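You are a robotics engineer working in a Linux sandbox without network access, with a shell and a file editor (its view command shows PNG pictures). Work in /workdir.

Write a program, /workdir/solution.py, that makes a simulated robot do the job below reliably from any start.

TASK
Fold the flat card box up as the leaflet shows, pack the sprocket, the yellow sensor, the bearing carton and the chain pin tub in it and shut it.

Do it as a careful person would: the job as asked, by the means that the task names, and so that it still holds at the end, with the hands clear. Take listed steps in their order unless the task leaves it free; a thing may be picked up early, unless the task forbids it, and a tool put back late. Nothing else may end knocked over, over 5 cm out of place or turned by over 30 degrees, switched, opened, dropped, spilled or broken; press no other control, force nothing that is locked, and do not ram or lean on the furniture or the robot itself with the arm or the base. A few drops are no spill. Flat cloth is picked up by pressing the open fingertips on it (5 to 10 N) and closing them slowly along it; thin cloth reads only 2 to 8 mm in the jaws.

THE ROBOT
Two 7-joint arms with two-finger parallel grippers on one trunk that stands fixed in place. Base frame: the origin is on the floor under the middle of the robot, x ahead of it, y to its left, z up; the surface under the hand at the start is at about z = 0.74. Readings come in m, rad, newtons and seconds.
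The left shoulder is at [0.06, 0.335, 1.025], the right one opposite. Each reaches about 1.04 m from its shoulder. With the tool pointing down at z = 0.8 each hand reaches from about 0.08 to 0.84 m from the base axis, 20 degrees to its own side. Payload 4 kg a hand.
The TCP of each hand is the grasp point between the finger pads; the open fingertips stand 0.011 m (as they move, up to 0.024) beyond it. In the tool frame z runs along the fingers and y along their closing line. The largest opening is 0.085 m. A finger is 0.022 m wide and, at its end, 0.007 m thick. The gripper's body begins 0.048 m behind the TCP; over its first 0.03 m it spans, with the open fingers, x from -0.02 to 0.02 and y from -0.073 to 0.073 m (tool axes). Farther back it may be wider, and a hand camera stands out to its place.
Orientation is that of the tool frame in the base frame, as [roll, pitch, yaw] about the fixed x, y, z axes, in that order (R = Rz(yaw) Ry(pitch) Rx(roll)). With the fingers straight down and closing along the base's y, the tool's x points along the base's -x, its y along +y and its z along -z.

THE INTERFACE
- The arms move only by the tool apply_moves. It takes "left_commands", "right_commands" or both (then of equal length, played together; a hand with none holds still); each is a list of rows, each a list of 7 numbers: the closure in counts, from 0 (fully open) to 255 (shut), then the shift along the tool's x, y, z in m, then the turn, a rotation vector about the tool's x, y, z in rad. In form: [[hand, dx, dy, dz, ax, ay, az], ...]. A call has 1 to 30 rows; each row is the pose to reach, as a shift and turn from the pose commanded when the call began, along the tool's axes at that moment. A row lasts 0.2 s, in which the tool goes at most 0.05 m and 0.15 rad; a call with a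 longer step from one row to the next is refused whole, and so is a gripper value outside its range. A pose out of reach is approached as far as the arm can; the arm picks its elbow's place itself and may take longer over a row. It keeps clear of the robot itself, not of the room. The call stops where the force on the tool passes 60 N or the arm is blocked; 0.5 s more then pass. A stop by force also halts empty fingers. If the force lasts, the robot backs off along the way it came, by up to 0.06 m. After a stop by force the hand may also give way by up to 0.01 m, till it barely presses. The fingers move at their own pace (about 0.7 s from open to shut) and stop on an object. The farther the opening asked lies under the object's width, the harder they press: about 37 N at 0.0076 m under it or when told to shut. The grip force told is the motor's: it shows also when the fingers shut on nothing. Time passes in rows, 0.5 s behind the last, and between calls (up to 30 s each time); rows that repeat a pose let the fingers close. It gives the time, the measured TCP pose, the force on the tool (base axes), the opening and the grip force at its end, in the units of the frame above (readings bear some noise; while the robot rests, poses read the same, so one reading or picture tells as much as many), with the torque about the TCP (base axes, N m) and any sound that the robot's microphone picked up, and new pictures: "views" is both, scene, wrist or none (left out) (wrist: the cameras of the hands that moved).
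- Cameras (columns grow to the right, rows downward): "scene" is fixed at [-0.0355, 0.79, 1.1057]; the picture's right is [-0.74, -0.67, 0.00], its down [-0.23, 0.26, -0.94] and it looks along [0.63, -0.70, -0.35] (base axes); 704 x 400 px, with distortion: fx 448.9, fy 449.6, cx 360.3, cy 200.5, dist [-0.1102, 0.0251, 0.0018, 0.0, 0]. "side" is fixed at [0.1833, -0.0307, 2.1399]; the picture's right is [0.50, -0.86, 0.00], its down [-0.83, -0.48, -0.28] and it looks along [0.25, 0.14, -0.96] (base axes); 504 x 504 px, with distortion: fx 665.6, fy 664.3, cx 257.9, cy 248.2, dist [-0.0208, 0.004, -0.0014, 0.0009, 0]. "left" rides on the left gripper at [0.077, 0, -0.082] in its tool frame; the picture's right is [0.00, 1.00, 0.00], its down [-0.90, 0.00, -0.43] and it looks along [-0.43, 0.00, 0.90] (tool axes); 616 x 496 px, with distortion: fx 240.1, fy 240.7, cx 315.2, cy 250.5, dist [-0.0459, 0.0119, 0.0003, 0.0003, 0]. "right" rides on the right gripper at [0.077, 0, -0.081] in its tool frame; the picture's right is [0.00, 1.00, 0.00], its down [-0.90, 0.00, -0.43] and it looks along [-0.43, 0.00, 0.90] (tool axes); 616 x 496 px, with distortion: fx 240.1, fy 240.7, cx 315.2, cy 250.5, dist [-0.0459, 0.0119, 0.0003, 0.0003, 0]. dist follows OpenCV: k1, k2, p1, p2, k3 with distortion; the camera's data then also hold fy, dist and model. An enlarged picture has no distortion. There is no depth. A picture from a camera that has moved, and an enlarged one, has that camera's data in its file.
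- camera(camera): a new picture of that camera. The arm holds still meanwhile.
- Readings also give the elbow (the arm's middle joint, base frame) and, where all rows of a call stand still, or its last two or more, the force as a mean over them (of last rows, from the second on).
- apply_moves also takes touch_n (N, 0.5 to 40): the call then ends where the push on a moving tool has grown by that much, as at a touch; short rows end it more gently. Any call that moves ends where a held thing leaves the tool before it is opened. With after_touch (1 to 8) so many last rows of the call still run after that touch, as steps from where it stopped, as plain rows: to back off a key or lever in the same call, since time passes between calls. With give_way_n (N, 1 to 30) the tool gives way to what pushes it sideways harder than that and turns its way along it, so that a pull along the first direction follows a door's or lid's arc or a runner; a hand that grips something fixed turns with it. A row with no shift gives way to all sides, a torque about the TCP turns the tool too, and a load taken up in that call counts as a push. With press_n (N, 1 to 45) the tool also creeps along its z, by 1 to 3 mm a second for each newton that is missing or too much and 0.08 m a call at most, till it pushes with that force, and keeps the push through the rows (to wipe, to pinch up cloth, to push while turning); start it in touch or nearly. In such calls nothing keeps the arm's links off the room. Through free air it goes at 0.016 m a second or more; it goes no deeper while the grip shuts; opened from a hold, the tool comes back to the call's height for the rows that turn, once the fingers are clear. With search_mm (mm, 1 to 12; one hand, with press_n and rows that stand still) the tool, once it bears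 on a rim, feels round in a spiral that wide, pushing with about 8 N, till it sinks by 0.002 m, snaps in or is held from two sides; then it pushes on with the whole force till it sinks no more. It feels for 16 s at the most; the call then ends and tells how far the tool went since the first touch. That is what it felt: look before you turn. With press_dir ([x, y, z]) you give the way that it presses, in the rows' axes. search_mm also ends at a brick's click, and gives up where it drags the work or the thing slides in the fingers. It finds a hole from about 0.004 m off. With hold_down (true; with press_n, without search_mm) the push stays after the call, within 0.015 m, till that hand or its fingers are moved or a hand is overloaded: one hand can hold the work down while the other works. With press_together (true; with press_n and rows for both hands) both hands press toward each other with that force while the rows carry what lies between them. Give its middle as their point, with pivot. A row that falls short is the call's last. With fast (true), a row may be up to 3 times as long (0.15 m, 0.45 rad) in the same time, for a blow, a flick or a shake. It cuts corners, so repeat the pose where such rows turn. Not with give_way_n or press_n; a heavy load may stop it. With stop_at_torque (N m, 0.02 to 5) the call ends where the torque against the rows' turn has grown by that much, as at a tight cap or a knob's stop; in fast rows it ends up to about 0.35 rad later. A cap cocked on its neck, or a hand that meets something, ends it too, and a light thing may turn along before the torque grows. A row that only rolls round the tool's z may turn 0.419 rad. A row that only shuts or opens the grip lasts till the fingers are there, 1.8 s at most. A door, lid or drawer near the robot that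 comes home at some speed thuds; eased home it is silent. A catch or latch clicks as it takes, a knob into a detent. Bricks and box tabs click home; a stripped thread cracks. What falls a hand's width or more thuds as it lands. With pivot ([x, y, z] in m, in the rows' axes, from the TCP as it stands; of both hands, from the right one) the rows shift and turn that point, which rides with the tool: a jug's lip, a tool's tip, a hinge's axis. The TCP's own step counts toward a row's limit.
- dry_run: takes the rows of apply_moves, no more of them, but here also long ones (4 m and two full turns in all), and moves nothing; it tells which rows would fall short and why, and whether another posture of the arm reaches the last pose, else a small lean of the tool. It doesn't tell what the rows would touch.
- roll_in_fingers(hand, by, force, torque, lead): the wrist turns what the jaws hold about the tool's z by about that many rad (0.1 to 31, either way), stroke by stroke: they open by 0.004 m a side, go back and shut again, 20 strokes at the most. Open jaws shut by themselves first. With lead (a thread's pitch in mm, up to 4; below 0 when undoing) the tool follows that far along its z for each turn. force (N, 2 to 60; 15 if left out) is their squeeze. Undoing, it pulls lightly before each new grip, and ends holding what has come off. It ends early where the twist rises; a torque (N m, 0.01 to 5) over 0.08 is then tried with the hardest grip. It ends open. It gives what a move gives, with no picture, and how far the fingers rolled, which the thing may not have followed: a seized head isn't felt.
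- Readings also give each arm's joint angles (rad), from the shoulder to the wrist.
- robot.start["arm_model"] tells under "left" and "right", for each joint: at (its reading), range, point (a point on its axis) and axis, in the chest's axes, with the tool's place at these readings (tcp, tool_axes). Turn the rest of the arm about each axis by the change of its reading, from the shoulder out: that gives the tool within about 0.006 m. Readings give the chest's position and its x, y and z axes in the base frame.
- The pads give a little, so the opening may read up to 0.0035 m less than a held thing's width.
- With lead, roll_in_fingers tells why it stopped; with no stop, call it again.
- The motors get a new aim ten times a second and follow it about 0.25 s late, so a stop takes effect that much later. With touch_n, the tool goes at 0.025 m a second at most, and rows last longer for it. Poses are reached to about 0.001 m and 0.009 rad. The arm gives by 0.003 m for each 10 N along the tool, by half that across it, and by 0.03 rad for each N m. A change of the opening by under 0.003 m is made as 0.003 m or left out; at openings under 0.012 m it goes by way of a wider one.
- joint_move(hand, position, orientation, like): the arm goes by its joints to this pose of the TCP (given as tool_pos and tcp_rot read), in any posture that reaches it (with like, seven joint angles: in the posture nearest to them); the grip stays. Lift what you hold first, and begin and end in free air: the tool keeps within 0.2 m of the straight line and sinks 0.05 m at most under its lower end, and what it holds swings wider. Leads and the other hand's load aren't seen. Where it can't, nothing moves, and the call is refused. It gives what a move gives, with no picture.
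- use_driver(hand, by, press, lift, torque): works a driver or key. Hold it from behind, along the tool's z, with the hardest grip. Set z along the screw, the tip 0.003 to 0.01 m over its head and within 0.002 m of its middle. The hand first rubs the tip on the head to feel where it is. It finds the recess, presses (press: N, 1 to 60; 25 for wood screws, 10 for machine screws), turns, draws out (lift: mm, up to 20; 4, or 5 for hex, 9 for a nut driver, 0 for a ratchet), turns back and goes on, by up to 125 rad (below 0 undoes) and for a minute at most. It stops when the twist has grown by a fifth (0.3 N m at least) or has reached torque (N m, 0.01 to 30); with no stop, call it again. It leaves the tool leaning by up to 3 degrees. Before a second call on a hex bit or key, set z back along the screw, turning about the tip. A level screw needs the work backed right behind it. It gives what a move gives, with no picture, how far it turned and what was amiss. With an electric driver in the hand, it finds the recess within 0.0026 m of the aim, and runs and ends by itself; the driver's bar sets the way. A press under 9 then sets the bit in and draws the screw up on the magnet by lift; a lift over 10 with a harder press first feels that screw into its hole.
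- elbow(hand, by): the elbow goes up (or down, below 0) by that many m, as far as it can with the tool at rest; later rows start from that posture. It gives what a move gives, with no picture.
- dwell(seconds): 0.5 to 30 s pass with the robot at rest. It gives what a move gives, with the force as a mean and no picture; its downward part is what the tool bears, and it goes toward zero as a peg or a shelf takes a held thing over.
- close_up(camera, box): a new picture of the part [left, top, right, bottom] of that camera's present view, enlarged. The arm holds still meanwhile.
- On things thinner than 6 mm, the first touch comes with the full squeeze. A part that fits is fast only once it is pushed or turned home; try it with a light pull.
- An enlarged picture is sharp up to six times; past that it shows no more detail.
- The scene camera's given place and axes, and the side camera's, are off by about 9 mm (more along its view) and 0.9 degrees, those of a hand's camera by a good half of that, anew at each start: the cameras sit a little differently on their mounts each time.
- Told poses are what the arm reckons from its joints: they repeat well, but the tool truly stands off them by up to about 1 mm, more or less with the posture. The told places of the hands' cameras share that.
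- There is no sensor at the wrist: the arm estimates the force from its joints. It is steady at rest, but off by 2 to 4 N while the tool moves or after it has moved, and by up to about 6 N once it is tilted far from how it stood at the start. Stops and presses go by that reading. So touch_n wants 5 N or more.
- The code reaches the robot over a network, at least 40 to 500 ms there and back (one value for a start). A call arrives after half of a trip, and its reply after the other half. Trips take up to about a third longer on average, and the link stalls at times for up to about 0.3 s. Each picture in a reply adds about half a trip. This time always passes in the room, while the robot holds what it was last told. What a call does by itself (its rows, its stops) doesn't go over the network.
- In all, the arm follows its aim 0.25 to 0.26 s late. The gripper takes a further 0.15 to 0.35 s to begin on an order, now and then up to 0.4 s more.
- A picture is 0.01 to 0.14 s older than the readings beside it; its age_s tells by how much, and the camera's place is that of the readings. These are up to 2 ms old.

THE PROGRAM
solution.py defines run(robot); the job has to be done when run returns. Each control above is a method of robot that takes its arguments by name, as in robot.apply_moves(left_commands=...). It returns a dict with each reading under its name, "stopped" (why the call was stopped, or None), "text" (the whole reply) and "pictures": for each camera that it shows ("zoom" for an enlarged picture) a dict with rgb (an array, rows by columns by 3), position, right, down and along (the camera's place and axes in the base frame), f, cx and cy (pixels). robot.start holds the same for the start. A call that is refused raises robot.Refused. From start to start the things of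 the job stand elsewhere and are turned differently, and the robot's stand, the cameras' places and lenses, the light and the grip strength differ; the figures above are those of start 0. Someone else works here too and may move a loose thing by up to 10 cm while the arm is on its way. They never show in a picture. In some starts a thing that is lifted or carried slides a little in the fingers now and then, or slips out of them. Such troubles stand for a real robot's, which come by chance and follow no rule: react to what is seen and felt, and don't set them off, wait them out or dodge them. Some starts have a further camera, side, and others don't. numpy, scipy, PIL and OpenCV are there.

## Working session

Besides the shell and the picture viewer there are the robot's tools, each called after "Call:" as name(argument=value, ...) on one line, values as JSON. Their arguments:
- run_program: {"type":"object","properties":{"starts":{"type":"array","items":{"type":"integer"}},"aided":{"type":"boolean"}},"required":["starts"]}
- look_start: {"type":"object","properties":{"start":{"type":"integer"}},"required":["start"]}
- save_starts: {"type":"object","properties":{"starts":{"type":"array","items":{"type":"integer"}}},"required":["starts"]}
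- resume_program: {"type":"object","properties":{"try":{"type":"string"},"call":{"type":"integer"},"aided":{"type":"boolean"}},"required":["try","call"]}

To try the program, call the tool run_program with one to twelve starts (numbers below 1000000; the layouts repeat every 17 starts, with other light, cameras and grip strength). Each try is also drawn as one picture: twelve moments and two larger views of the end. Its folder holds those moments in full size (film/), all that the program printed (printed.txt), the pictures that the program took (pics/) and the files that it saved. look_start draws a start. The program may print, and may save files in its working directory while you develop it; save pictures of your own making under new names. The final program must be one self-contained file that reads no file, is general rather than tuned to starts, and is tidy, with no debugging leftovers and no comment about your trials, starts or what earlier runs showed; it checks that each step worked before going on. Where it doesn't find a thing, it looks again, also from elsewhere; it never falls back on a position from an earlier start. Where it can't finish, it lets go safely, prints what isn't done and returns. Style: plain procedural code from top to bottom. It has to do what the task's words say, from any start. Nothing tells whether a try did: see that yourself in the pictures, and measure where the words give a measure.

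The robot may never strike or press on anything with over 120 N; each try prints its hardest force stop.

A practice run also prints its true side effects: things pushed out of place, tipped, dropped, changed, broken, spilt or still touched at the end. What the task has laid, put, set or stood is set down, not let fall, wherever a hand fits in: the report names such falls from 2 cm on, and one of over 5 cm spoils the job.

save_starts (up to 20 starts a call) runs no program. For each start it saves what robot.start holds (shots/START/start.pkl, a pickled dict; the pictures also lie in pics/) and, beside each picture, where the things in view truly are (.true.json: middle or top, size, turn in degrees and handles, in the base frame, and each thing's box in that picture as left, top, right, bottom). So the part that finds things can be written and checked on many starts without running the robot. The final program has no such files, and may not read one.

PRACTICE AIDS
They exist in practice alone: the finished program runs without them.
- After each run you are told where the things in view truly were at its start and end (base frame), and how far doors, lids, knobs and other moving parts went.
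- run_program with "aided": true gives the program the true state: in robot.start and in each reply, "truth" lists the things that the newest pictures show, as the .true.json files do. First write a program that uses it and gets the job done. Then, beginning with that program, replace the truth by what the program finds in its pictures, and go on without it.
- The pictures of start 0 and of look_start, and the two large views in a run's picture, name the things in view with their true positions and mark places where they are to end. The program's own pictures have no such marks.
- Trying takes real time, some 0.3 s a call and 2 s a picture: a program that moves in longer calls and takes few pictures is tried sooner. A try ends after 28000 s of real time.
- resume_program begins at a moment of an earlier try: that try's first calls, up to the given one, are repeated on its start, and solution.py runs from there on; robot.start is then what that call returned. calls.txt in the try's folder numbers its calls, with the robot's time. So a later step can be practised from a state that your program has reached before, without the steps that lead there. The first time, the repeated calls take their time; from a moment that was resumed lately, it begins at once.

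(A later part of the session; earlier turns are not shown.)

Call:
run_program(starts=[1,5,7,8,9,10], aided=true)

```text
start 1: the program ran to its end; ended at 935 s after 416 calls; force stops 0; side effects: none; picture: runs/063_start1/film.png
truly, at the start (base frame, m): flat card box middle [0.525, 0.14, 0.741], turned -27.0 degrees; sprocket middle [0.546, -0.14, 0.752], turned -57.0 degrees; flat card box inside top [0.526, 0.142, 0.743], turned -27.0 degrees; yellow sensor middle [0.441, -0.159, 0.75], turned -142.0 degrees; bearing carton middle [0.687, -0.186, 0.75], turned 45.0 degrees; chain pin tub middle [0.706, -0.275, 0.753], turned -173.0 degrees; flat card box left side middle [0.423, 0.194, 0.741], turned to 0.0 degrees (shut 90.0, open 0.0); flat card box back wall middle [0.579, 0.243, 0.741], turned to -0.0 degrees (shut 90.0, open 0.0); flat card box right side middle [0.628, 0.087, 0.741], turned to 0.0 degrees (shut 90.0, open 0.0); flat card box front wall middle [0.472, 0.038, 0.741], turned to -0.0 degrees (shut 90.0, open 0.0); flat card box wall top middle [0.459, 0.013, 0.741], turned to -0.0 degrees (shut 90.0, open 0.0); flat card box left back ear middle [0.476, 0.296, 0.741], turned to 0.0 degrees (shut 90.0, open 0.0); flat card box right back ear middle [0.681, 0.189, 0.741], turned to 0.0 degrees (shut 90.0, open 0.0); flat card box left front ear middle [0.369, 0.089, 0.741], turned to -0.0 degrees (shut 90.0, open 0.0); flat card box right front ear middle [0.574, -0.017, 0.741], turned to -0.0 degrees (shut 90.0, open 0.0); flat card box inner wall middle [0.447, -0.011, 0.741], turned to 0.0 degrees (shut 90.0, open 0.0)
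truly, at the end (base frame, m): flat card box middle [0.535, 0.094, 0.741], turned -2.0 degrees; sprocket middle [0.492, 0.061, 0.755], turned -102.0 degrees; flat card box inside top [0.535, 0.096, 0.743], turned -2.0 degrees; yellow sensor middle [0.577, 0.054, 0.753], turned -92.0 degrees; bearing carton middle [0.499, 0.135, 0.753], turned 179.0 degrees; chain pin tub middle [0.576, 0.127, 0.756], turned 140.0 degrees; flat card box left front ear middle [0.47, 0.008, 0.766], turned to 89.6 degrees (shut 90.0, open 0.0); flat card box wall top middle [0.532, 0.006, 0.79], turned to 90.0 degrees (shut 90.0, open 0.0); flat card box front wall middle [0.532, 0.003, 0.766], turned to 89.4 degrees (shut 90.0, open 0.0); flat card box inner wall middle [0.532, 0.01, 0.766], turned to 89.1 degrees (shut 90.0, open 0.0); flat card box lid flap middle [0.533, 0.014, 0.768], turned to 86.5 degrees (shut 90.0, open 0.0); flat card box left back ear middle [0.472, 0.185, 0.766], turned to 89.4 degrees (shut 90.0, open 0.0); flat card box right front ear middle [0.595, 0.004, 0.766], turned to 89.6 degrees (shut 90.0, open 0.0); flat card box back wall middle [0.537, 0.187, 0.766], turned to 87.4 degrees (shut 90.0, open 0.0); flat card box left side middle [0.443, 0.097, 0.766], turned to 89.3 degrees (shut 90.0, open 0.0); flat card box left lid wing middle [0.448, 0.101, 0.77], turned to 89.6 degrees (shut 90.0, open 0.0)
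truly, parts that move: flat card box left side turns from 90 (shut) to 0 (open) degrees: 0 at the start, 0 to 145.9 on the way, 89.3 at the end; flat card box back wall turns from 90 (shut) to 0 (open) degrees: -0 at the start, -1.7 to 87.4 on the way, 87.4 at the end; flat card box right side turns from 90 (shut) to 0 (open) degrees: 0 at the start, 0 to 140.3 on the way, 89.3 at the end; flat card box front wall turns from 90 (shut) to 0 (open) degrees: -0 at the start, -0.1 to 90.5 on the way, 89.4 at the end; flat card box wall top turns from 90 (shut) to 0 (open) degrees: -0 at the start, -0.2 to 96 on the way, 90 at the end; flat card box left back ear turns from 90 (shut) to 0 (open) degrees: 0 at the start, -27.4 to 157.9 on the way, 89.4 at the end; flat card box right back ear turns from 90 (shut) to 0 (open) degrees: 0 at the start, -12 to 157.2 on the way, 89.4 at the end; flat card box left front ear turns from 90 (shut) to 0 (open) degrees: -0 at the start, -27.5 to 159.7 on the way, 89.6 at the end
The box is folded, packed and shut.

start 5: the program ran to its end; ended at 990 s after 423 calls; force stops 0; side effects: none; picture: runs/063_start5/film.png
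truly, at the start (base frame, m): flat card box middle [0.459, 0.078, 0.741], turned 40.0 degrees; sprocket middle [0.337, -0.108, 0.752], turned 111.0 degrees; flat card box inside top [0.458, 0.079, 0.743], turned 40.0 degrees; yellow sensor middle [0.39, -0.355, 0.75], turned -165.0 degrees; bearing carton middle [0.567, -0.165, 0.75], turned 2.0 degrees; chain pin tub middle [0.33, -0.222, 0.753], turned -44.0 degrees; flat card box front wall middle [0.534, -0.01, 0.741], turned to -0.0 degrees (shut 90.0, open 0.0); flat card box left side middle [0.371, 0.004, 0.741], turned to 0.0 degrees (shut 90.0, open 0.0); flat card box wall top middle [0.551, -0.031, 0.741], turned to -0.0 degrees (shut 90.0, open 0.0); flat card box left front ear middle [0.447, -0.086, 0.741], turned to -0.0 degrees (shut 90.0, open 0.0); flat card box right side middle [0.548, 0.153, 0.741], turned to 0.0 degrees (shut 90.0, open 0.0); flat card box back wall middle [0.384, 0.167, 0.741], turned to -0.0 degrees (shut 90.0, open 0.0); flat card box inner wall middle [0.569, -0.052, 0.741], turned to 0.0 degrees (shut 90.0, open 0.0); flat card box right front ear middle [0.623, 0.063, 0.741], turned to -0.0 degrees (shut 90.0, open 0.0); flat card box left back ear middle [0.297, 0.092, 0.741], turned to 0.0 degrees (shut 90.0, open 0.0); flat card box right back ear middle [0.473, 0.241, 0.741], turned to 0.0 degrees (shut 90.0, open 0.0)
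truly, at the end (base frame, m): flat card box middle [0.499, 0.136, 0.741], turned 0.0 degrees; sprocket middle [0.457, 0.103, 0.755], turned 60.0 degrees; flat card box inside top [0.499, 0.137, 0.743], turned 0.0 degrees; yellow sensor middle [0.534, 0.096, 0.753], turned 90.0 degrees; bearing carton middle [0.464, 0.176, 0.753], turned 89.0 degrees; chain pin tub middle [0.539, 0.17, 0.756], turned -90.0 degrees; flat card box left back ear middle [0.435, 0.224, 0.766], turned to 89.5 degrees (shut 90.0, open 0.0); flat card box back wall middle [0.5, 0.228, 0.766], turned to 87.4 degrees (shut 90.0, open 0.0); flat card box wall top middle [0.499, 0.047, 0.79], turned to 85.5 degrees (shut 90.0, open 0.0); flat card box left front ear middle [0.436, 0.048, 0.766], turned to 89.6 degrees (shut 90.0, open 0.0); flat card box right back ear middle [0.565, 0.224, 0.766], turned to 89.5 degrees (shut 90.0, open 0.0); flat card box front wall middle [0.499, 0.044, 0.766], turned to 89.4 degrees (shut 90.0, open 0.0); flat card box inner wall middle [0.499, 0.051, 0.766], turned to 93.6 degrees (shut 90.0, open 0.0); flat card box lid flap middle [0.499, 0.055, 0.769], turned to 86.9 degrees (shut 90.0, open 0.0); flat card box lid middle [0.499, 0.143, 0.789], turned to 92.8 degrees (shut 90.0, open 0.0); flat card box left lid wing middle [0.412, 0.14, 0.771], turned to 89.6 degrees (shut 90.0, open 0.0)
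truly, parts that move: flat card box front wall turns from 90 (shut) to 0 (open) degrees: -0 at the start, -0.1 to 90.6 on the way, 89.4 at the end; flat card box left side turns from 90 (shut) to 0 (open) degrees: 0 at the start, 0 to 144.4 on the way, 89.2 at the end; flat card box wall top turns from 90 (shut) to 0 (open) degrees: -0 at the start, -0.2 to 87 on the way, 85.5 at the end; flat card box left front ear turns from 90 (shut) to 0 (open) degrees: -0 at the start, -23.2 to 159.6 on the way, 89.6 at the end; flat card box right side turns from 90 (shut) to 0 (open) degrees: 0 at the start, 0 to 143.2 on the way, 89.2 at the end; flat card box back wall turns from 90 (shut) to 0 (open) degrees: -0 at the start, -1 to 87.4 on the way, 87.4 at the end; flat card box inner wall turns from 90 (shut) to 0 (open) degrees: 0 at the start, 0 to 122.8 on the way, 93.6 at the end; flat card box right front ear turns from 90 (shut) to 0 (open) degrees: -0 at the start, -19.9 to 158.9 on the way, 89.6 at the end
The box is folded, packed and shut.

start 7: the program ran to its end; ended at 998 s after 451 calls; force stops 0; side effects: none; picture: runs/063_start7/film.png
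truly, at the start (base frame, m): flat card box middle [0.564, 0.136, 0.741], turned 26.0 degrees; sprocket middle [0.54, -0.09, 0.752], turned 130.0 degrees; flat card box inside top [0.563, 0.137, 0.743], turned 26.0 degrees; yellow sensor middle [0.414, -0.216, 0.75], turned -128.0 degrees; bearing carton middle [0.616, -0.291, 0.75], turned 136.0 degrees; chain pin tub middle [0.512, -0.189, 0.753], turned 88.0 degrees; flat card box back wall middle [0.512, 0.239, 0.741], turned to -0.0 degrees (shut 90.0, open 0.0); flat card box left back ear middle [0.409, 0.188, 0.741], turned to 0.0 degrees (shut 90.0, open 0.0); flat card box left side middle [0.46, 0.084, 0.741], turned to 0.0 degrees (shut 90.0, open 0.0); flat card box right back ear middle [0.616, 0.29, 0.741], turned to 0.0 degrees (shut 90.0, open 0.0); flat card box lid middle [0.463, 0.338, 0.741], turned to 0.0 degrees (shut 90.0, open 0.0); flat card box right side middle [0.667, 0.187, 0.741], turned to 0.0 degrees (shut 90.0, open 0.0); flat card box left lid wing middle [0.367, 0.294, 0.741], turned to 0.0 degrees (shut 90.0, open 0.0); flat card box front wall middle [0.615, 0.032, 0.741], turned to -0.0 degrees (shut 90.0, open 0.0); flat card box right lid wing middle [0.557, 0.388, 0.741], turned to 0.0 degrees (shut 90.0, open 0.0); flat card box left front ear middle [0.512, -0.021, 0.741], turned to -0.0 degrees (shut 90.0, open 0.0)
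truly, at the end (base frame, m): flat card box middle [0.539, 0.095, 0.741], turned -1.0 degrees; sprocket middle [0.497, 0.062, 0.755], turned 81.0 degrees; flat card box inside top [0.539, 0.096, 0.743], turned -1.0 degrees; yellow sensor middle [0.581, 0.054, 0.753], turned -91.0 degrees; bearing carton middle [0.504, 0.132, 0.753], turned -91.0 degrees; chain pin tub middle [0.58, 0.129, 0.756], turned 41.0 degrees; flat card box left front ear middle [0.475, 0.007, 0.766], turned to 89.6 degrees (shut 90.0, open 0.0); flat card box wall top middle [0.538, 0.006, 0.79], turned to 85.9 degrees (shut 90.0, open 0.0); flat card box front wall middle [0.538, 0.003, 0.766], turned to 89.4 degrees (shut 90.0, open 0.0); flat card box inner wall middle [0.538, 0.01, 0.766], turned to 93.2 degrees (shut 90.0, open 0.0); flat card box lid flap middle [0.538, 0.014, 0.77], turned to 87.0 degrees (shut 90.0, open 0.0); flat card box left back ear middle [0.476, 0.184, 0.766], turned to 89.5 degrees (shut 90.0, open 0.0); flat card box right front ear middle [0.601, 0.005, 0.766], turned to 89.6 degrees (shut 90.0, open 0.0); flat card box back wall middle [0.541, 0.187, 0.766], turned to 87.4 degrees (shut 90.0, open 0.0); flat card box left side middle [0.447, 0.096, 0.766], turned to 89.2 degrees (shut 90.0, open 0.0); flat card box left lid wing middle [0.452, 0.1, 0.771], turned to 89.7 degrees (shut 90.0, open 0.0)
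truly, parts that move: flat card box back wall turns from 90 (shut) to 0 (open) degrees: -0 at the start, -1.8 to 87.4 on the way, 87.4 at the end; flat card box left back ear turns from 90 (shut) to 0 (open) degrees: 0 at the start, -44.2 to 157.2 on the way, 89.5 at the end; flat card box left side turns from 90 (shut) to 0 (open) degrees: 0 at the start, 0 to 150.5 on the way, 89.2 at the end; flat card box right back ear turns from 90 (shut) to 0 (open) degrees: 0 at the start, -17.2 to 157.8 on the way, 89.5 at the end; flat card box lid turns from 90 (shut) to 0 (open) degrees: 0 at the start, -1.3 to 92.6 on the way, 92.6 at the end; flat card box right side turns from 90 (shut) to 0 (open) degrees: 0 at the start, 0 to 142.2 on the way, 89.2 at the end; flat card box left lid wing turns from 90 (shut) to 0 (open) degrees: 0 at the start, 0 to 157.7 on the way, 89.7 at the end; flat card box front wall turns from 90 (shut) to 0 (open) degrees: -0 at the start, -0.1 to 90.6 on the way, 89.4 at the end
The box is folded, packed and shut.

start 8: the program ran to its end; ended at 981 s after 415 calls; force stops 0; side effects: none; picture: runs/063_start8/film.png
truly, at the start (base frame, m): flat card box middle [0.418, 0.023, 0.741], turned -11.0 degrees; sprocket middle [0.495, -0.224, 0.752], turned 13.0 degrees; flat card box inside top [0.418, 0.025, 0.743], turned -11.0 degrees; yellow sensor middle [0.362, -0.299, 0.75], turned -94.0 degrees; bearing carton middle [0.581, -0.165, 0.75], turned -56.0 degrees; chain pin tub middle [0.593, -0.31, 0.753], turned 47.0 degrees; flat card box left side middle [0.304, 0.045, 0.741], turned to 0.0 degrees (shut 90.0, open 0.0); flat card box front wall middle [0.396, -0.09, 0.741], turned to -0.0 degrees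 (shut 90.0, open 0.0); flat card box left front ear middle [0.282, -0.07, 0.741], turned to -0.0 degrees (shut 90.0, open 0.0); flat card box wall top middle [0.391, -0.117, 0.741], turned to -0.0 degrees (shut 90.0, open 0.0); flat card box back wall middle [0.439, 0.137, 0.741], turned to -0.0 degrees (shut 90.0, open 0.0); flat card box left back ear middle [0.326, 0.158, 0.741], turned to 0.0 degrees (shut 90.0, open 0.0); flat card box right side middle [0.531, 0.002, 0.741], turned to 0.0 degrees (shut 90.0, open 0.0); flat card box inner wall middle [0.386, -0.144, 0.741], turned to 0.0 degrees (shut 90.0, open 0.0); flat card box right front ear middle [0.509, -0.114, 0.741], turned to -0.0 degrees (shut 90.0, open 0.0); flat card box right back ear middle [0.553, 0.115, 0.741], turned to 0.0 degrees (shut 90.0, open 0.0)
truly, at the end (base frame, m): flat card box middle [0.499, 0.129, 0.741], turned -1.0 degrees; sprocket middle [0.456, 0.098, 0.755], turned -30.0 degrees; flat card box inside top [0.499, 0.131, 0.743], turned -1.0 degrees; yellow sensor middle [0.543, 0.09, 0.753], turned -91.0 degrees; bearing carton middle [0.465, 0.17, 0.753], turned -1.0 degrees; chain pin tub middle [0.54, 0.163, 0.756], turned 1.0 degrees; flat card box left back ear middle [0.436, 0.219, 0.766], turned to 89.5 degrees (shut 90.0, open 0.0); flat card box back wall middle [0.501, 0.222, 0.766], turned to 87.3 degrees (shut 90.0, open 0.0); flat card box wall top middle [0.497, 0.041, 0.79], turned to 84.9 degrees (shut 90.0, open 0.0); flat card box left front ear middle [0.435, 0.042, 0.766], turned to 89.6 degrees (shut 90.0, open 0.0); flat card box front wall middle [0.497, 0.037, 0.766], turned to 89.4 degrees (shut 90.0, open 0.0); flat card box inner wall middle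 [0.497, 0.045, 0.766], turned to 94.2 degrees (shut 90.0, open 0.0); flat card box lid flap middle [0.497, 0.049, 0.772], turned to 87.5 degrees (shut 90.0, open 0.0); flat card box right back ear middle [0.565, 0.217, 0.766], turned to 89.4 degrees (shut 90.0, open 0.0); flat card box right front ear middle [0.56, 0.04, 0.766], turned to 89.6 degrees (shut 90.0, open 0.0); flat card box left lid wing middle [0.412, 0.135, 0.772], turned to 89.4 degrees (shut 90.0, open 0.0)
truly, parts that move: flat card box left side turns from 90 (shut) to 0 (open) degrees: 0 at the start, 0 to 146.6 on the way, 89.1 at the end; flat card box front wall turns from 90 (shut) to 0 (open) degrees: -0 at the start, -0.1 to 90.9 on the way, 89.4 at the end; flat card box left front ear turns from 90 (shut) to 0 (open) degrees: -0 at the start, -27.9 to 160.7 on the way, 89.6 at the end; flat card box wall top turns from 90 (shut) to 0 (open) degrees: -0 at the start, -0.2 to 86.7 on the way, 84.9 at the end; flat card box back wall turns from 90 (shut) to 0 (open) degrees: -0 at the start, -1 to 87.3 on the way, 87.3 at the end; flat card box left back ear turns from 90 (shut) to 0 (open) degrees: 0 at the start, -27.9 to 157.5 on the way, 89.5 at the end; flat card box right side turns from 90 (shut) to 0 (open) degrees: 0 at the start, 0 to 140.2 on the way, 89.1 at the end; flat card box inner wall turns from 90 (shut) to 0 (open) degrees: 0 at the start, 0 to 125.3 on the way, 94.2 at the end
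The box is folded, packed and shut.

start 9: the program ran to its end; ended at 928 s after 395 calls; force stops 0; side effects: none; picture: runs/063_start9/film.png
truly, at the start (base frame, m): flat card box middle [0.483, 0.163, 0.741], turned 24.0 degrees; sprocket middle [0.518, -0.147, 0.752], turned 112.0 degrees; flat card box inside top [0.482, 0.165, 0.743], turned 24.0 degrees; yellow sensor middle [0.571, -0.069, 0.75], turned -80.0 degrees; bearing carton middle [0.48, -0.268, 0.75], turned 56.0 degrees; chain pin tub middle [0.654, -0.276, 0.753], turned -14.0 degrees; flat card box left side middle [0.377, 0.117, 0.741], turned to 0.0 degrees (shut 90.0, open 0.0); flat card box front wall middle [0.529, 0.057, 0.741], turned to -0.0 degrees (shut 90.0, open 0.0); flat card box left front ear middle [0.424, 0.009, 0.741], turned to -0.0 degrees (shut 90.0, open 0.0); flat card box wall top middle [0.54, 0.032, 0.741], turned to -0.0 degrees (shut 90.0, open 0.0); flat card box back wall middle [0.436, 0.269, 0.741], turned to -0.0 degrees (shut 90.0, open 0.0); flat card box left back ear middle [0.331, 0.222, 0.741], turned to 0.0 degrees (shut 90.0, open 0.0); flat card box inner wall middle [0.551, 0.008, 0.741], turned to 0.0 degrees (shut 90.0, open 0.0); flat card box right side middle [0.589, 0.21, 0.741], turned to 0.0 degrees (shut 90.0, open 0.0); flat card box right front ear middle [0.636, 0.102, 0.741], turned to -0.0 degrees (shut 90.0, open 0.0); flat card box right back ear middle [0.542, 0.315, 0.741], turned to 0.0 degrees (shut 90.0, open 0.0)
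truly, at the end (base frame, m): flat card box middle [0.503, 0.141, 0.741], turned 0.0 degrees; sprocket middle [0.461, 0.108, 0.755], turned 67.0 degrees; flat card box inside top [0.503, 0.142, 0.743], turned 0.0 degrees; yellow sensor middle [0.544, 0.102, 0.753], turned -90.0 degrees; bearing carton middle [0.467, 0.181, 0.753], turned 180.0 degrees; flat card box left back ear middle [0.437, 0.229, 0.766], turned to 89.5 degrees (shut 90.0, open 0.0); flat card box back wall middle [0.502, 0.233, 0.766], turned to 87.4 degrees (shut 90.0, open 0.0); flat card box wall top middle [0.503, 0.052, 0.79], turned to 86.3 degrees (shut 90.0, open 0.0); flat card box right back ear middle [0.567, 0.229, 0.766], turned to 89.4 degrees (shut 90.0, open 0.0); flat card box left front ear middle [0.44, 0.052, 0.766], turned to 89.6 degrees (shut 90.0, open 0.0); flat card box front wall middle [0.503, 0.049, 0.766], turned to 89.4 degrees (shut 90.0, open 0.0); flat card box inner wall middle [0.503, 0.056, 0.766], turned to 92.8 degrees (shut 90.0, open 0.0); flat card box lid flap middle [0.503, 0.06, 0.769], turned to 86.7 degrees (shut 90.0, open 0.0); flat card box lid middle [0.503, 0.148, 0.789], turned to 93.0 degrees (shut 90.0, open 0.0); flat card box left lid wing middle [0.415, 0.144, 0.77], turned to 89.3 degrees (shut 90.0, open 0.0); flat card box left side middle [0.411, 0.14, 0.766], turned to 89.3 degrees (shut 90.0, open 0.0)
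truly, parts that move: flat card box left side turns from 90 (shut) to 0 (open) degrees: 0 at the start, 0 to 145.3 on the way, 89.3 at the end; flat card box front wall turns from 90 (shut) to 0 (open) degrees: -0 at the start, -0.1 to 90.7 on the way, 89.4 at the end; flat card box left front ear turns from 90 (shut) to 0 (open) degrees: -0 at the start, -25.7 to 159.4 on the way, 89.6 at the end; flat card box wall top turns from 90 (shut) to 0 (open) degrees: -0 at the start, -0.1 to 87.5 on the way, 86.3 at the end; flat card box back wall turns from 90 (shut) to 0 (open) degrees: -0 at the start, -1.6 to 87.4 on the way, 87.4 at the end; flat card box left back ear turns from 90 (shut) to 0 (open) degrees: 0 at the start, -25.7 to 157.3 on the way, 89.5 at the end; flat card box inner wall turns from 90 (shut) to 0 (open) degrees: 0 at the start, 0 to 125.3 on the way, 92.8 at the end; flat card box right side turns from 90 (shut) to 0 (open) degrees: 0 at the start, 0 to 144.2 on the way, 89.3 at the end
The box is folded, packed and shut.

start 10: the program ran to its end; ended at 1058 s after 436 calls; force stops 0; side effects: none; picture: runs/063_start10/film.png
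truly, at the start (base frame, m): flat card box middle [0.475, 0.281, 0.741], turned -2.0 degrees; sprocket middle [0.355, -0.136, 0.752], turned -35.0 degrees; flat card box inside top [0.475, 0.283, 0.743], turned -2.0 degrees; yellow sensor middle [0.632, -0.096, 0.75], turned -29.0 degrees; bearing carton middle [0.469, -0.126, 0.75], turned -145.0 degrees; chain pin tub middle [0.491, 0.012, 0.753], turned 6.0 degrees; flat card box right side middle [0.59, 0.276, 0.741], turned to 0.0 degrees (shut 90.0, open 0.0); flat card box right back ear middle [0.595, 0.391, 0.741], turned to 0.0 degrees (shut 90.0, open 0.0); flat card box back wall middle [0.479, 0.397, 0.741], turned to -0.0 degrees (shut 90.0, open 0.0); flat card box right front ear middle [0.585, 0.159, 0.741], turned to -0.0 degrees (shut 90.0, open 0.0); flat card box front wall middle [0.47, 0.165, 0.741], turned to -0.0 degrees (shut 90.0, open 0.0); flat card box left side middle [0.359, 0.286, 0.741], turned to 0.0 degrees (shut 90.0, open 0.0); flat card box wall top middle [0.469, 0.138, 0.741], turned to -0.0 degrees (shut 90.0, open 0.0); flat card box right lid wing middle [0.59, 0.506, 0.741], turned to 0.0 degrees (shut 90.0, open 0.0); flat card box left back ear middle [0.364, 0.401, 0.741], turned to 0.0 degrees (shut 90.0, open 0.0); flat card box lid middle [0.484, 0.507, 0.741], turned to 0.0 degrees (shut 90.0, open 0.0)
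truly, at the end (base frame, m): flat card box middle [0.5, 0.142, 0.741], turned -1.0 degrees; sprocket middle [0.457, 0.109, 0.755], turned -83.0 degrees; flat card box inside top [0.5, 0.143, 0.743], turned -1.0 degrees; yellow sensor middle [0.541, 0.102, 0.753], turned -91.0 degrees; bearing carton middle [0.465, 0.183, 0.753], turned -92.0 degrees; chain pin tub middle [0.541, 0.176, 0.756], turned -42.0 degrees; flat card box left back ear middle [0.437, 0.231, 0.766], turned to 89.4 degrees (shut 90.0, open 0.0); flat card box back wall middle [0.502, 0.234, 0.766], turned to 87.3 degrees (shut 90.0, open 0.0); flat card box right back ear middle [0.567, 0.229, 0.766], turned to 89.4 degrees (shut 90.0, open 0.0); flat card box wall top middle [0.499, 0.053, 0.79], turned to 85.4 degrees (shut 90.0, open 0.0); flat card box left front ear middle [0.436, 0.054, 0.766], turned to 89.6 degrees (shut 90.0, open 0.0); flat card box front wall middle [0.499, 0.05, 0.766], turned to 89.4 degrees (shut 90.0, open 0.0); flat card box lid flap middle [0.499, 0.061, 0.773], turned to 87.8 degrees (shut 90.0, open 0.0); flat card box inner wall middle [0.499, 0.057, 0.766], turned to 93.7 degrees (shut 90.0, open 0.0); flat card box left lid wing middle [0.413, 0.147, 0.772], turned to 89.8 degrees (shut 90.0, open 0.0); flat card box lid middle [0.501, 0.149, 0.791], turned to 91.7 degrees (shut 90.0, open 0.0)
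truly, parts that move: flat card box right side turns from 90 (shut) to 0 (open) degrees: 0 at the start, 0 to 142.3 on the way, 89.1 at the end; flat card box right back ear turns from 90 (shut) to 0 (open) degrees: 0 at the start, -17.4 to 157.4 on the way, 89.4 at the end; flat card box back wall turns from 90 (shut) to 0 (open) degrees: -0 at the start, -1.4 to 87.3 on the way, 87.3 at the end; flat card box right front ear turns from 90 (shut) to 0 (open) degrees: -0 at the start, -17.4 to 158.8 on the way, 89.6 at the end; flat card box front wall turns from 90 (shut) to 0 (open) degrees: -0 at the start, -0.1 to 90.6 on the way, 89.4 at the end; flat card box left side turns from 90 (shut) to 0 (open) degrees: 0 at the start, 0 to 146.7 on the way, 89 at the end; flat card box wall top turns from 90 (shut) to 0 (open) degrees: -0 at the start, -0.1 to 86.8 on the way, 85.4 at the end; flat card box right lid wing turns from 90 (shut) to 0 (open) degrees: 0 at the start, 0 to 153.8 on the way, 91.4 at the end
The box is folded, packed and shut.
```

```bash
cd /workdir && for s in 1 5 7 8 9 10; do echo "== $s"; grep "moved\|False\|LOST\|RAISED\|reach\|limit\|squeezed\|upright\|click\| shut r\|work_place" runs/063_start$s/log.txt | sed 's/\[ */[/g; s/  */ /g; s/\. / /g; s/\.\]/]/g; s/err.*true//; s/approached as far as the arm can//' | cut -c1-110 | awk '/moved (spr|yel|bea|cha)/{printf "%s:%s%s%s%s ", $1,$4,$(NF-4),$(NF-3),$(NF-2); next} {print}'; done
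```

```text
== 1
#26 60s work_place [510 85 0]
#32:yellow[-1035] #33:yellow[5-47-1] #34:yellow[0-1-16] #35:yellow[11-18] #45:sprocket[0035] #46:sprocket[-1-631] #47:sprocket[00-18] #48:sprocket[1-1-18] #57 110s moved flat card box [-1 -43 1] since #56
#208 489s shut r tip [16 -85 26] F [-1 1 10] w18.0 g21 : FW=88.7 WT=95.8 IW=63.5 NS=90.0 NFE=89.5 FS=90.0 FFE=
#210 494s squeezed r tip [15 -94 18] F [-3 -8 1] w19.2 g20 : FW=90.5 WT=69.9 IW=110.2 NS=88.4 FS=88.4
#212 498s upright r tip [16 -89 19] F [0 -2 2] w9.2 g19 :
#216 506s says: heard: click, click
#337:sprocket[0065] #338:sprocket[-542671] #339:sprocket[1-1-45] #340:sprocket[01-18] #352:yellow[-1064] #353:yellow[131261-1] #354:yellow[10-43] #355:yellow[00-17] #367:bearing[0065] #368:bearing[-1883210] #369:bearing[01-44] #370:bearing[00-18] #382:chain[0064] #383:chain[-130402-1] #384:chain[01-43] #385:chain[00-15] == 5
#26 61s work_place [480 125 0]
#32:bearing[0034] #33:bearing[-1-381] #34:bearing[00-17] #35:bearing[00-18] #45:sprocket[0035] #46:sprocket[86-147-1] #47:sprocket[10-17] #48:sprocket[00-17] #57 118s moved flat card box [17 41 0] since #56
#199 487s shut r tip [14 -88 24] F [-3 -2 8] w9.2 g39 : WT=57.2 IW=122.0 NS=87.6 NFE=90.0 FS=87.6 FFE=90.0
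#208 505s says: heard: click, click
#344:sprocket[0065] #345:sprocket[323570] #346:sprocket[00-44] #347:sprocket[01-18] #359:yellow[0165] #360:yellow[145450-3] #361:yellow[10-43] #362:yellow[01-17] #374:bearing[0065] #375:bearing[-1033790] #376:bearing[10-44] #377:bearing[00-18] #389:chain[0065] #390:chain[210390-1] #391:chain[-11-44] #392:chain[00-15] == 7
#26 58s work_place [510 85 0]
#32:sprocket[0035] #33:sprocket[129-1170] #34:sprocket[-10-17] #35:sprocket[10-18] #44 88s moved flat card box [-36 -42 0] since #43
#228 556s shut r tip [15 -86 27] F [-2 -1 12] w14.1 g30 : FW=90.5 WT=40.9 IW=125.0 NS=87.0 NFE=89.9 FS=87.0
#237 572s says: heard: click, click
#357:sprocket[0065] #358:sprocket[-172271-1] #359:sprocket[-11-43] #360:sprocket[10-18] #372:yellow[-1066] #373:yellow[1672720] #374:yellow[-10-44] #375:yellow[1-1-18] #384:bearing[-69-590] #386 882s pick bearing carton False w0.0 g24 vis err [68 60] tilt 0
#390 888s carry bearing carton False to [503 135] off [118 -423] vis err [68 60] tilt 0
#402:bearing[0166] #403:bearing[-43482-1] #404:bearing[00-45] #405:bearing[10-17] #417:chain[0065] #418:chain[68317-1] #419:chain[0-1-45] #420:chain[01-16] == 8
#26 62s work_place [480 125 0]
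#32:sprocket[0034] #33:sprocket[-16-301] #34:sprocket[00-17] #35:sprocket[10-18] #45:bearing[0134] #46:bearing[75-351] #47:bearing[-1-1-18] #48:bearing[00-17] #57 118s moved flat card box [56 87 0] since #56
#207 509s shut r tip [16 -89 26] F [-2 -3 11] w10.1 g40 : WT=54.7 IW=123.7 NS=87.4 NFE=90.0 FS=87.4 FFE=90.0
#216 527s says: heard: click, click
#336:sprocket[0065] #337:sprocket[-233521] #338:sprocket[00-44] #339:sprocket[00-19] #351:yellow[0065] #352:yellow[1813890] #353:yellow[01-44] #354:yellow[0-1-18] #366:bearing[0064] #367:bearing[-1913720] #368:bearing[0-1-44] #369:bearing[10-17] #381:chain[0064] #382:chain[-53474-2] #383:chain[00-44] == 9
#26 65s work_place [480 125 0]
#32:yellow[0036] #33:yellow[52-98-2] #34:yellow[0-1-16] #35:yellow[10-17] #44 101s moved flat card box [4 -30 0] since #43
#187 474s shut r tip [16 -88 25] F [-2 -2 10] w9.2 g45 : WT=56.2 IW=123.0 NS=87.5 NFE=90.0 FS=87.5 FFE=90.0
#194 488s says: heard: click, click
#300:sprocket[0065] #301:sprocket[-58254-1] #302:sprocket[10-44] #303:sprocket[00-17] #315:yellow[0064] #316:yellow[-80270-1] #317:yellow[00-44] #318:yellow[00-17] #330:bearing[0-165] #331:bearing[-134480] #332:bearing[01-44] #333:bearing[00-18] #345:chain[0165] #346:chain[-6121-66] #351 834s carry chain pin tub False to [541 177] off [109 -452] vis err [2 -122] tilt 0
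#361:chain[0065] #362:chain[-1053281] #363:chain[-10-45] #364:chain[10-17] == 10
#26 68s work_place [480 125 0]
#32:sprocket[-1-135] #33:sprocket[11-270] #34:sprocket[00-17] #35:sprocket[00-18] #45:bearing[0036] #46:bearing[2-39-1] #47:bearing[00-17] #48:bearing[10-18] #58:yellow[0035] #59:yellow[2-69-1] #60:yellow[00-16] #61:yellow[10-17] #71:chain[0034] #72:chain[62-2421] #73:chain[00-18] #74:chain[00-17] #83 171s moved flat card box [6 -121 1] since #82
#94 190s moved flat card box [1 -23 0] since #93
#241 607s shut r tip [15 -85 24] F [-3 -1 6] w13.6 g20 : FW=90.5 WT=46.8 IW=123.5 NS=87.2 NFE=89.9 FS=87.2 FFE
#252 631s says: heard: click, click
#357:sprocket[0-165] #358:sprocket[912760] #359:sprocket[10-43] #360:sprocket[00-19] #372:yellow[0065] #373:yellow[-952680] #374:yellow[00-44] #375:yellow[00-19] #387:bearing[0-165] #388:bearing[-6349-3] #389:bearing[00-44] #390:bearing[00-15] #402:chain[0064] #403:chain[-13406-1] #404:chain[00-44] #405:chain[10-15] 
```

```bash
cd /workdir && cat mk && wc -l dev/p*.py && cat dev/p1_arm.py
```

```text
#!/usr/bin/env python3
# mk [run call] : dev build ; mk final
import sys,glob,pickle,py_compile
a=sys.argv[1:]
parts=sorted(glob.glob('/workdir/dev/p[0-9]_*.py'))
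src=''.join(open(p).read() for p in parts)
if a!=['final']:
    src+=open('/workdir/dev/probe.py').read()
    if len(a)==2:
        f=open(f'/workdir/runs/{a[0]}/states.pkl','rb'); got=None
        try:
            while True:
                n,s=pickle.load(f)
                if n==int(a[1]): got=(n,s)
        except EOFError: pass
        assert got; src+='_RESUME = %r\n'%pickle.dumps(got)
    if a!=['probe']: src+=open('/workdir/dev/r1.py').read()
open('/workdir/solution.py','w').write(src); py_compile.compile('/workdir/solution.py',doraise=True); print('ok')
  223 dev/p1_arm.py
  243 dev/p2_see.py
  264 dev/p3_table.py
  344 dev/p4_fold.py
   66 dev/probe.py
 1140 total
"""Fold a flat card box, pack four parts in it and shut it.

Lengths are in mm and angles in degrees. Places are given in the box's frame: its origin is on
the table under the middle of the box's floor, v points to the lid, u to the right of that and z up.
A pose is (place of the TCP, rotation matrix, opening of the jaws) in the robot's base frame.
"""
import re

import cv2
import numpy as np
from scipy.optimize import least_squares
from scipy.spatial.transform import Rotation

HANDS = ('left', 'right')
UP = np.array([0.0, 0.0, 1.0])
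TABLE = 740.0
SHOULDER = {'left': np.array([60.0, 335.0, 1025.0]), 'right': np.array([60.0, -335.0, 1025.0])}
ARM_SPAN = (265, 690)   # nearest and farthest that the wrist is taken from the shoulder
HAND_LENGTH = 334       # from the wrist to the shut fingertips
OPEN = 85
CLEAR = 90              # height at which the fingertips pass over the walls

state = {}


# ---------------------------------------------------------------- geometry

def vec(*values):
    return np.array(values, float)


def sin(angle):
    return np.sin(np.radians(angle))


def cos(angle):
    return np.cos(np.radians(angle))


def heading(direction):
    return np.degrees(np.arctan2(direction[1], direction[0]))


def turn(axis, angle):
    return Rotation.from_rotvec(np.radians(angle) * np.asarray(axis, float)).as_matrix()


def set_frame(x, y, yaw):
    state['frame'] = vec(x, y, yaw)


def axes():
    return turn(UP, state['frame'][2])


def to_base(place):
    return vec(*state['frame'][:2], TABLE) + np.asarray(place, float) @ axes().T


def to_box(place):
    return (np.asarray(place, float) - vec(*state['frame'][:2], TABLE)) @ axes()


def aim(spin=0.0, lean=0.0, toward=0.0):
    """Fingers down with the camera at heading `spin`, then leant so that the wrist goes to heading `toward`."""
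    down = np.column_stack([[cos(spin), sin(spin), 0], [sin(spin), -cos(spin), 0], -UP])
    return turn([-sin(toward), cos(toward), 0], lean) @ down


def finger_length(opening):
    """How far the fingertips stand beyond the TCP."""
    return 24.0 - 0.935 * (56.94 - np.sqrt(57.15 ** 2 - (opening / 2 - 4.9) ** 2))


def tip(place, rotation, opening=0, pad=None):
    """The pose with the middle between the fingertips at `place`, or the tip of the pad that faces along `pad`."""
    side = 0 if pad is None else np.sign(rotation[:, 1] @ pad)
    offset = side * opening / 2 * rotation[:, 1] - finger_length(opening) * rotation[:, 2]
    return to_base(np.asarray(place, float) + offset), axes() @ rotation, opening


def reaching(hand, place, spin=0.0):
    """An aim that leans toward or away from the hand's shoulder as far as it takes to reach `place`."""
    shoulder = to_box(SHOULDER[hand])
    for lean in sorted(range(-45, 46, 3), key=abs):
        rotation = aim(spin, lean, heading(shoulder - place))
        if ARM_SPAN[0] < np.linalg.norm(place - HAND_LENGTH * rotation[:, 2] - shoulder) < ARM_SPAN[1]:
            break
    return rotation


# ---------------------------------------------------------------- the arms

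def call(control, **arguments):
    reply = getattr(state['robot'], control)(**arguments)
    if 'clock' in reply:
        state['reading'] = reply
    state['clicks'] += reply['text'].count('click')
    return reply


def gap(hand):
    return 1000 * state['reading'][hand + '_grip_width']


def measured(hand):
    reading = state['reading']
    return 1000 * vec(*reading[hand + '_tool_pos']), Rotation.from_euler('xyz', reading[hand + '_tcp_rot']).as_matrix()


def sync(hand):
    """Take the measured pose as the one from which the next rows count."""
    state[hand] = (*measured(hand), state[hand][2])


def fingertips(hand):
    place, rotation = measured(hand)
    return to_box(place + finger_length(state[hand][2]) * rotation[:, 2])


def shifted(hand, shift=(0, 0, 0), opening=None):
    place, rotation, present = state[hand]
    return place + axes() @ vec(*shift), rotation, present if opening is None else opening


def lean_and_spin(hand, place, rotation):
    """Split a rotation so that the spin is counted from the arm's own heading and never winds the wrist up."""
    axis = np.cross(-UP, rotation[:, 2])
    lean = axis / max(np.linalg.norm(axis), 1e-9) * np.arctan2(np.linalg.norm(axis), -rotation[2, 2])
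    spin = heading(Rotation.from_rotvec(-lean).apply(rotation[:, 0]))
    middle = heading(place - 300 * rotation[:, 2] - SHOULDER[hand])
    return lean, middle + (spin - middle + 180) % 360 - 180


def in_steps(hand, way, step):
    """Poses at most `step` and 8 degrees apart that take the fingertips straight through those of `way`."""
    start, poses = state[hand], []
    for end in way:
        (lean0, spin0), (lean1, spin1) = lean_and_spin(hand, *start[:2]), lean_and_spin(hand, *end[:2])
        tip0, tip1 = (pose[0] + 24 * pose[1][:, 2] for pose in (start, end))
        angle = np.hypot(np.degrees(np.linalg.norm(lean1 - lean0)), spin1 - spin0)
        count = max(1, int(np.ceil(max(np.linalg.norm(end[0] - start[0]) / step, angle / 7.8) - 1e-6)))
        for part in np.arange(1, count + 1) / count:
            lean, spin = lean0 + (lean1 - lean0) * part, spin0 + (spin1 - spin0) * part
            rotation = Rotation.from_rotvec(lean).as_matrix() @ aim(spin)
            poses.append((tip0 + (tip1 - tip0) * part - 24 * rotation[:, 2], rotation, end[2]))
        start = end
    return poses


def play(poses, **options):
    """One call of apply_moves, with a list of poses for each hand that moves."""
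    for hand in poses:
        start, frame, _ = state[hand]
        options[hand + '_commands'] = [
            [int(round(255 * (1 - min(opening, OPEN) / OPEN))), *(frame.T @ (place - start) / 1000).tolist(),
             *Rotation.from_matrix(frame.T @ rotation).as_rotvec().tolist()] for place, rotation, opening in poses[hand]]
    reply = call('apply_moves', views='none', **options)
    short = 'out of reach' in reply['text']
    for hand in poses:
        state[hand] = poses[hand][-1]
        if reply['stopped'] or short or 'press_n' in options:
            sync(hand)
    return reply


def move(hand, way, step=40, **options):
    """Take one hand through the poses of `way`. A stop ends the move only where a touch was asked for."""
    poses = in_steps(hand, way, step)
    while poses:
        part, poses = poses[:30], poses[30:]
        reply = play({hand: part}, **options)
        stop = reply['stopped']
        if stop and 'held thing' in stop:
            row = int(re.search(r'row (\d+)', stop).group(1))
            poses = in_steps(hand, part[min(row, len(part) - 1):] + poses, 1.1 * step)
        elif stop and 'touch_n' in options:
            break
        elif stop or np.linalg.norm(state[hand][0] - part[-1][0]) > 15 and 'press_n' not in options:
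            raise RuntimeError(f'the {hand} hand could not finish a move ({stop or "out of reach"})')
    return reply


def press(hand, force, direction, way, **options):
    """Follow `way` while the hand pushes along `direction`."""
    along = state[hand][1].T @ axes() @ direction
    return move(hand, way, press_n=force, press_dir=along.tolist(), **options)


def grip(hand, opening):
    move(hand, [shifted(hand, opening=opening)])


def wait(seconds):
    call('dwell', seconds=seconds)


def rise(hand, height=CLEAR):
    """Go straight up. A hand that has been pressing is aimed deeper than it stands, so this may take two moves."""
    for _ in range(2):
        lack = height - fingertips(hand)[2]
        if lack > 5:
            move(hand, [shifted(hand, lack * UP)])
            sync(hand)


def get_ready():
    """Bring both arms into a posture from which the wrists can spin either way."""
    stands = {'left': ([0.42, 0.25, 1.0], [0.18, 0.2, -0.04, 1.79, 0.01, 1.15, -0.22]),
              'right': ([0.42, -0.2, 1.0], [0.3, 0.23, -0.06, 1.75, 0.01, 1.16, -0.36])}
    leftward = measured('left')[0][1] + measured('right')[0][1] > 0
    for hand in HANDS[::-1] if leftward else HANDS:
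        call('joint_move', hand=hand, position=stands[hand][0], orientation=[np.pi, 0, 0], like=stands[hand][1])
        sync(hand)


def begin(robot):
    state.clear()
    state.update(robot=robot, reading=robot.start, mount={hand: np.zeros(6) for hand in HANDS}, angles={}, loose=set(), parts={}, clicks=0)
    set_frame(0, 0, 0)
    for hand in HANDS:
        state[hand] = (*measured(hand), OPEN)
```

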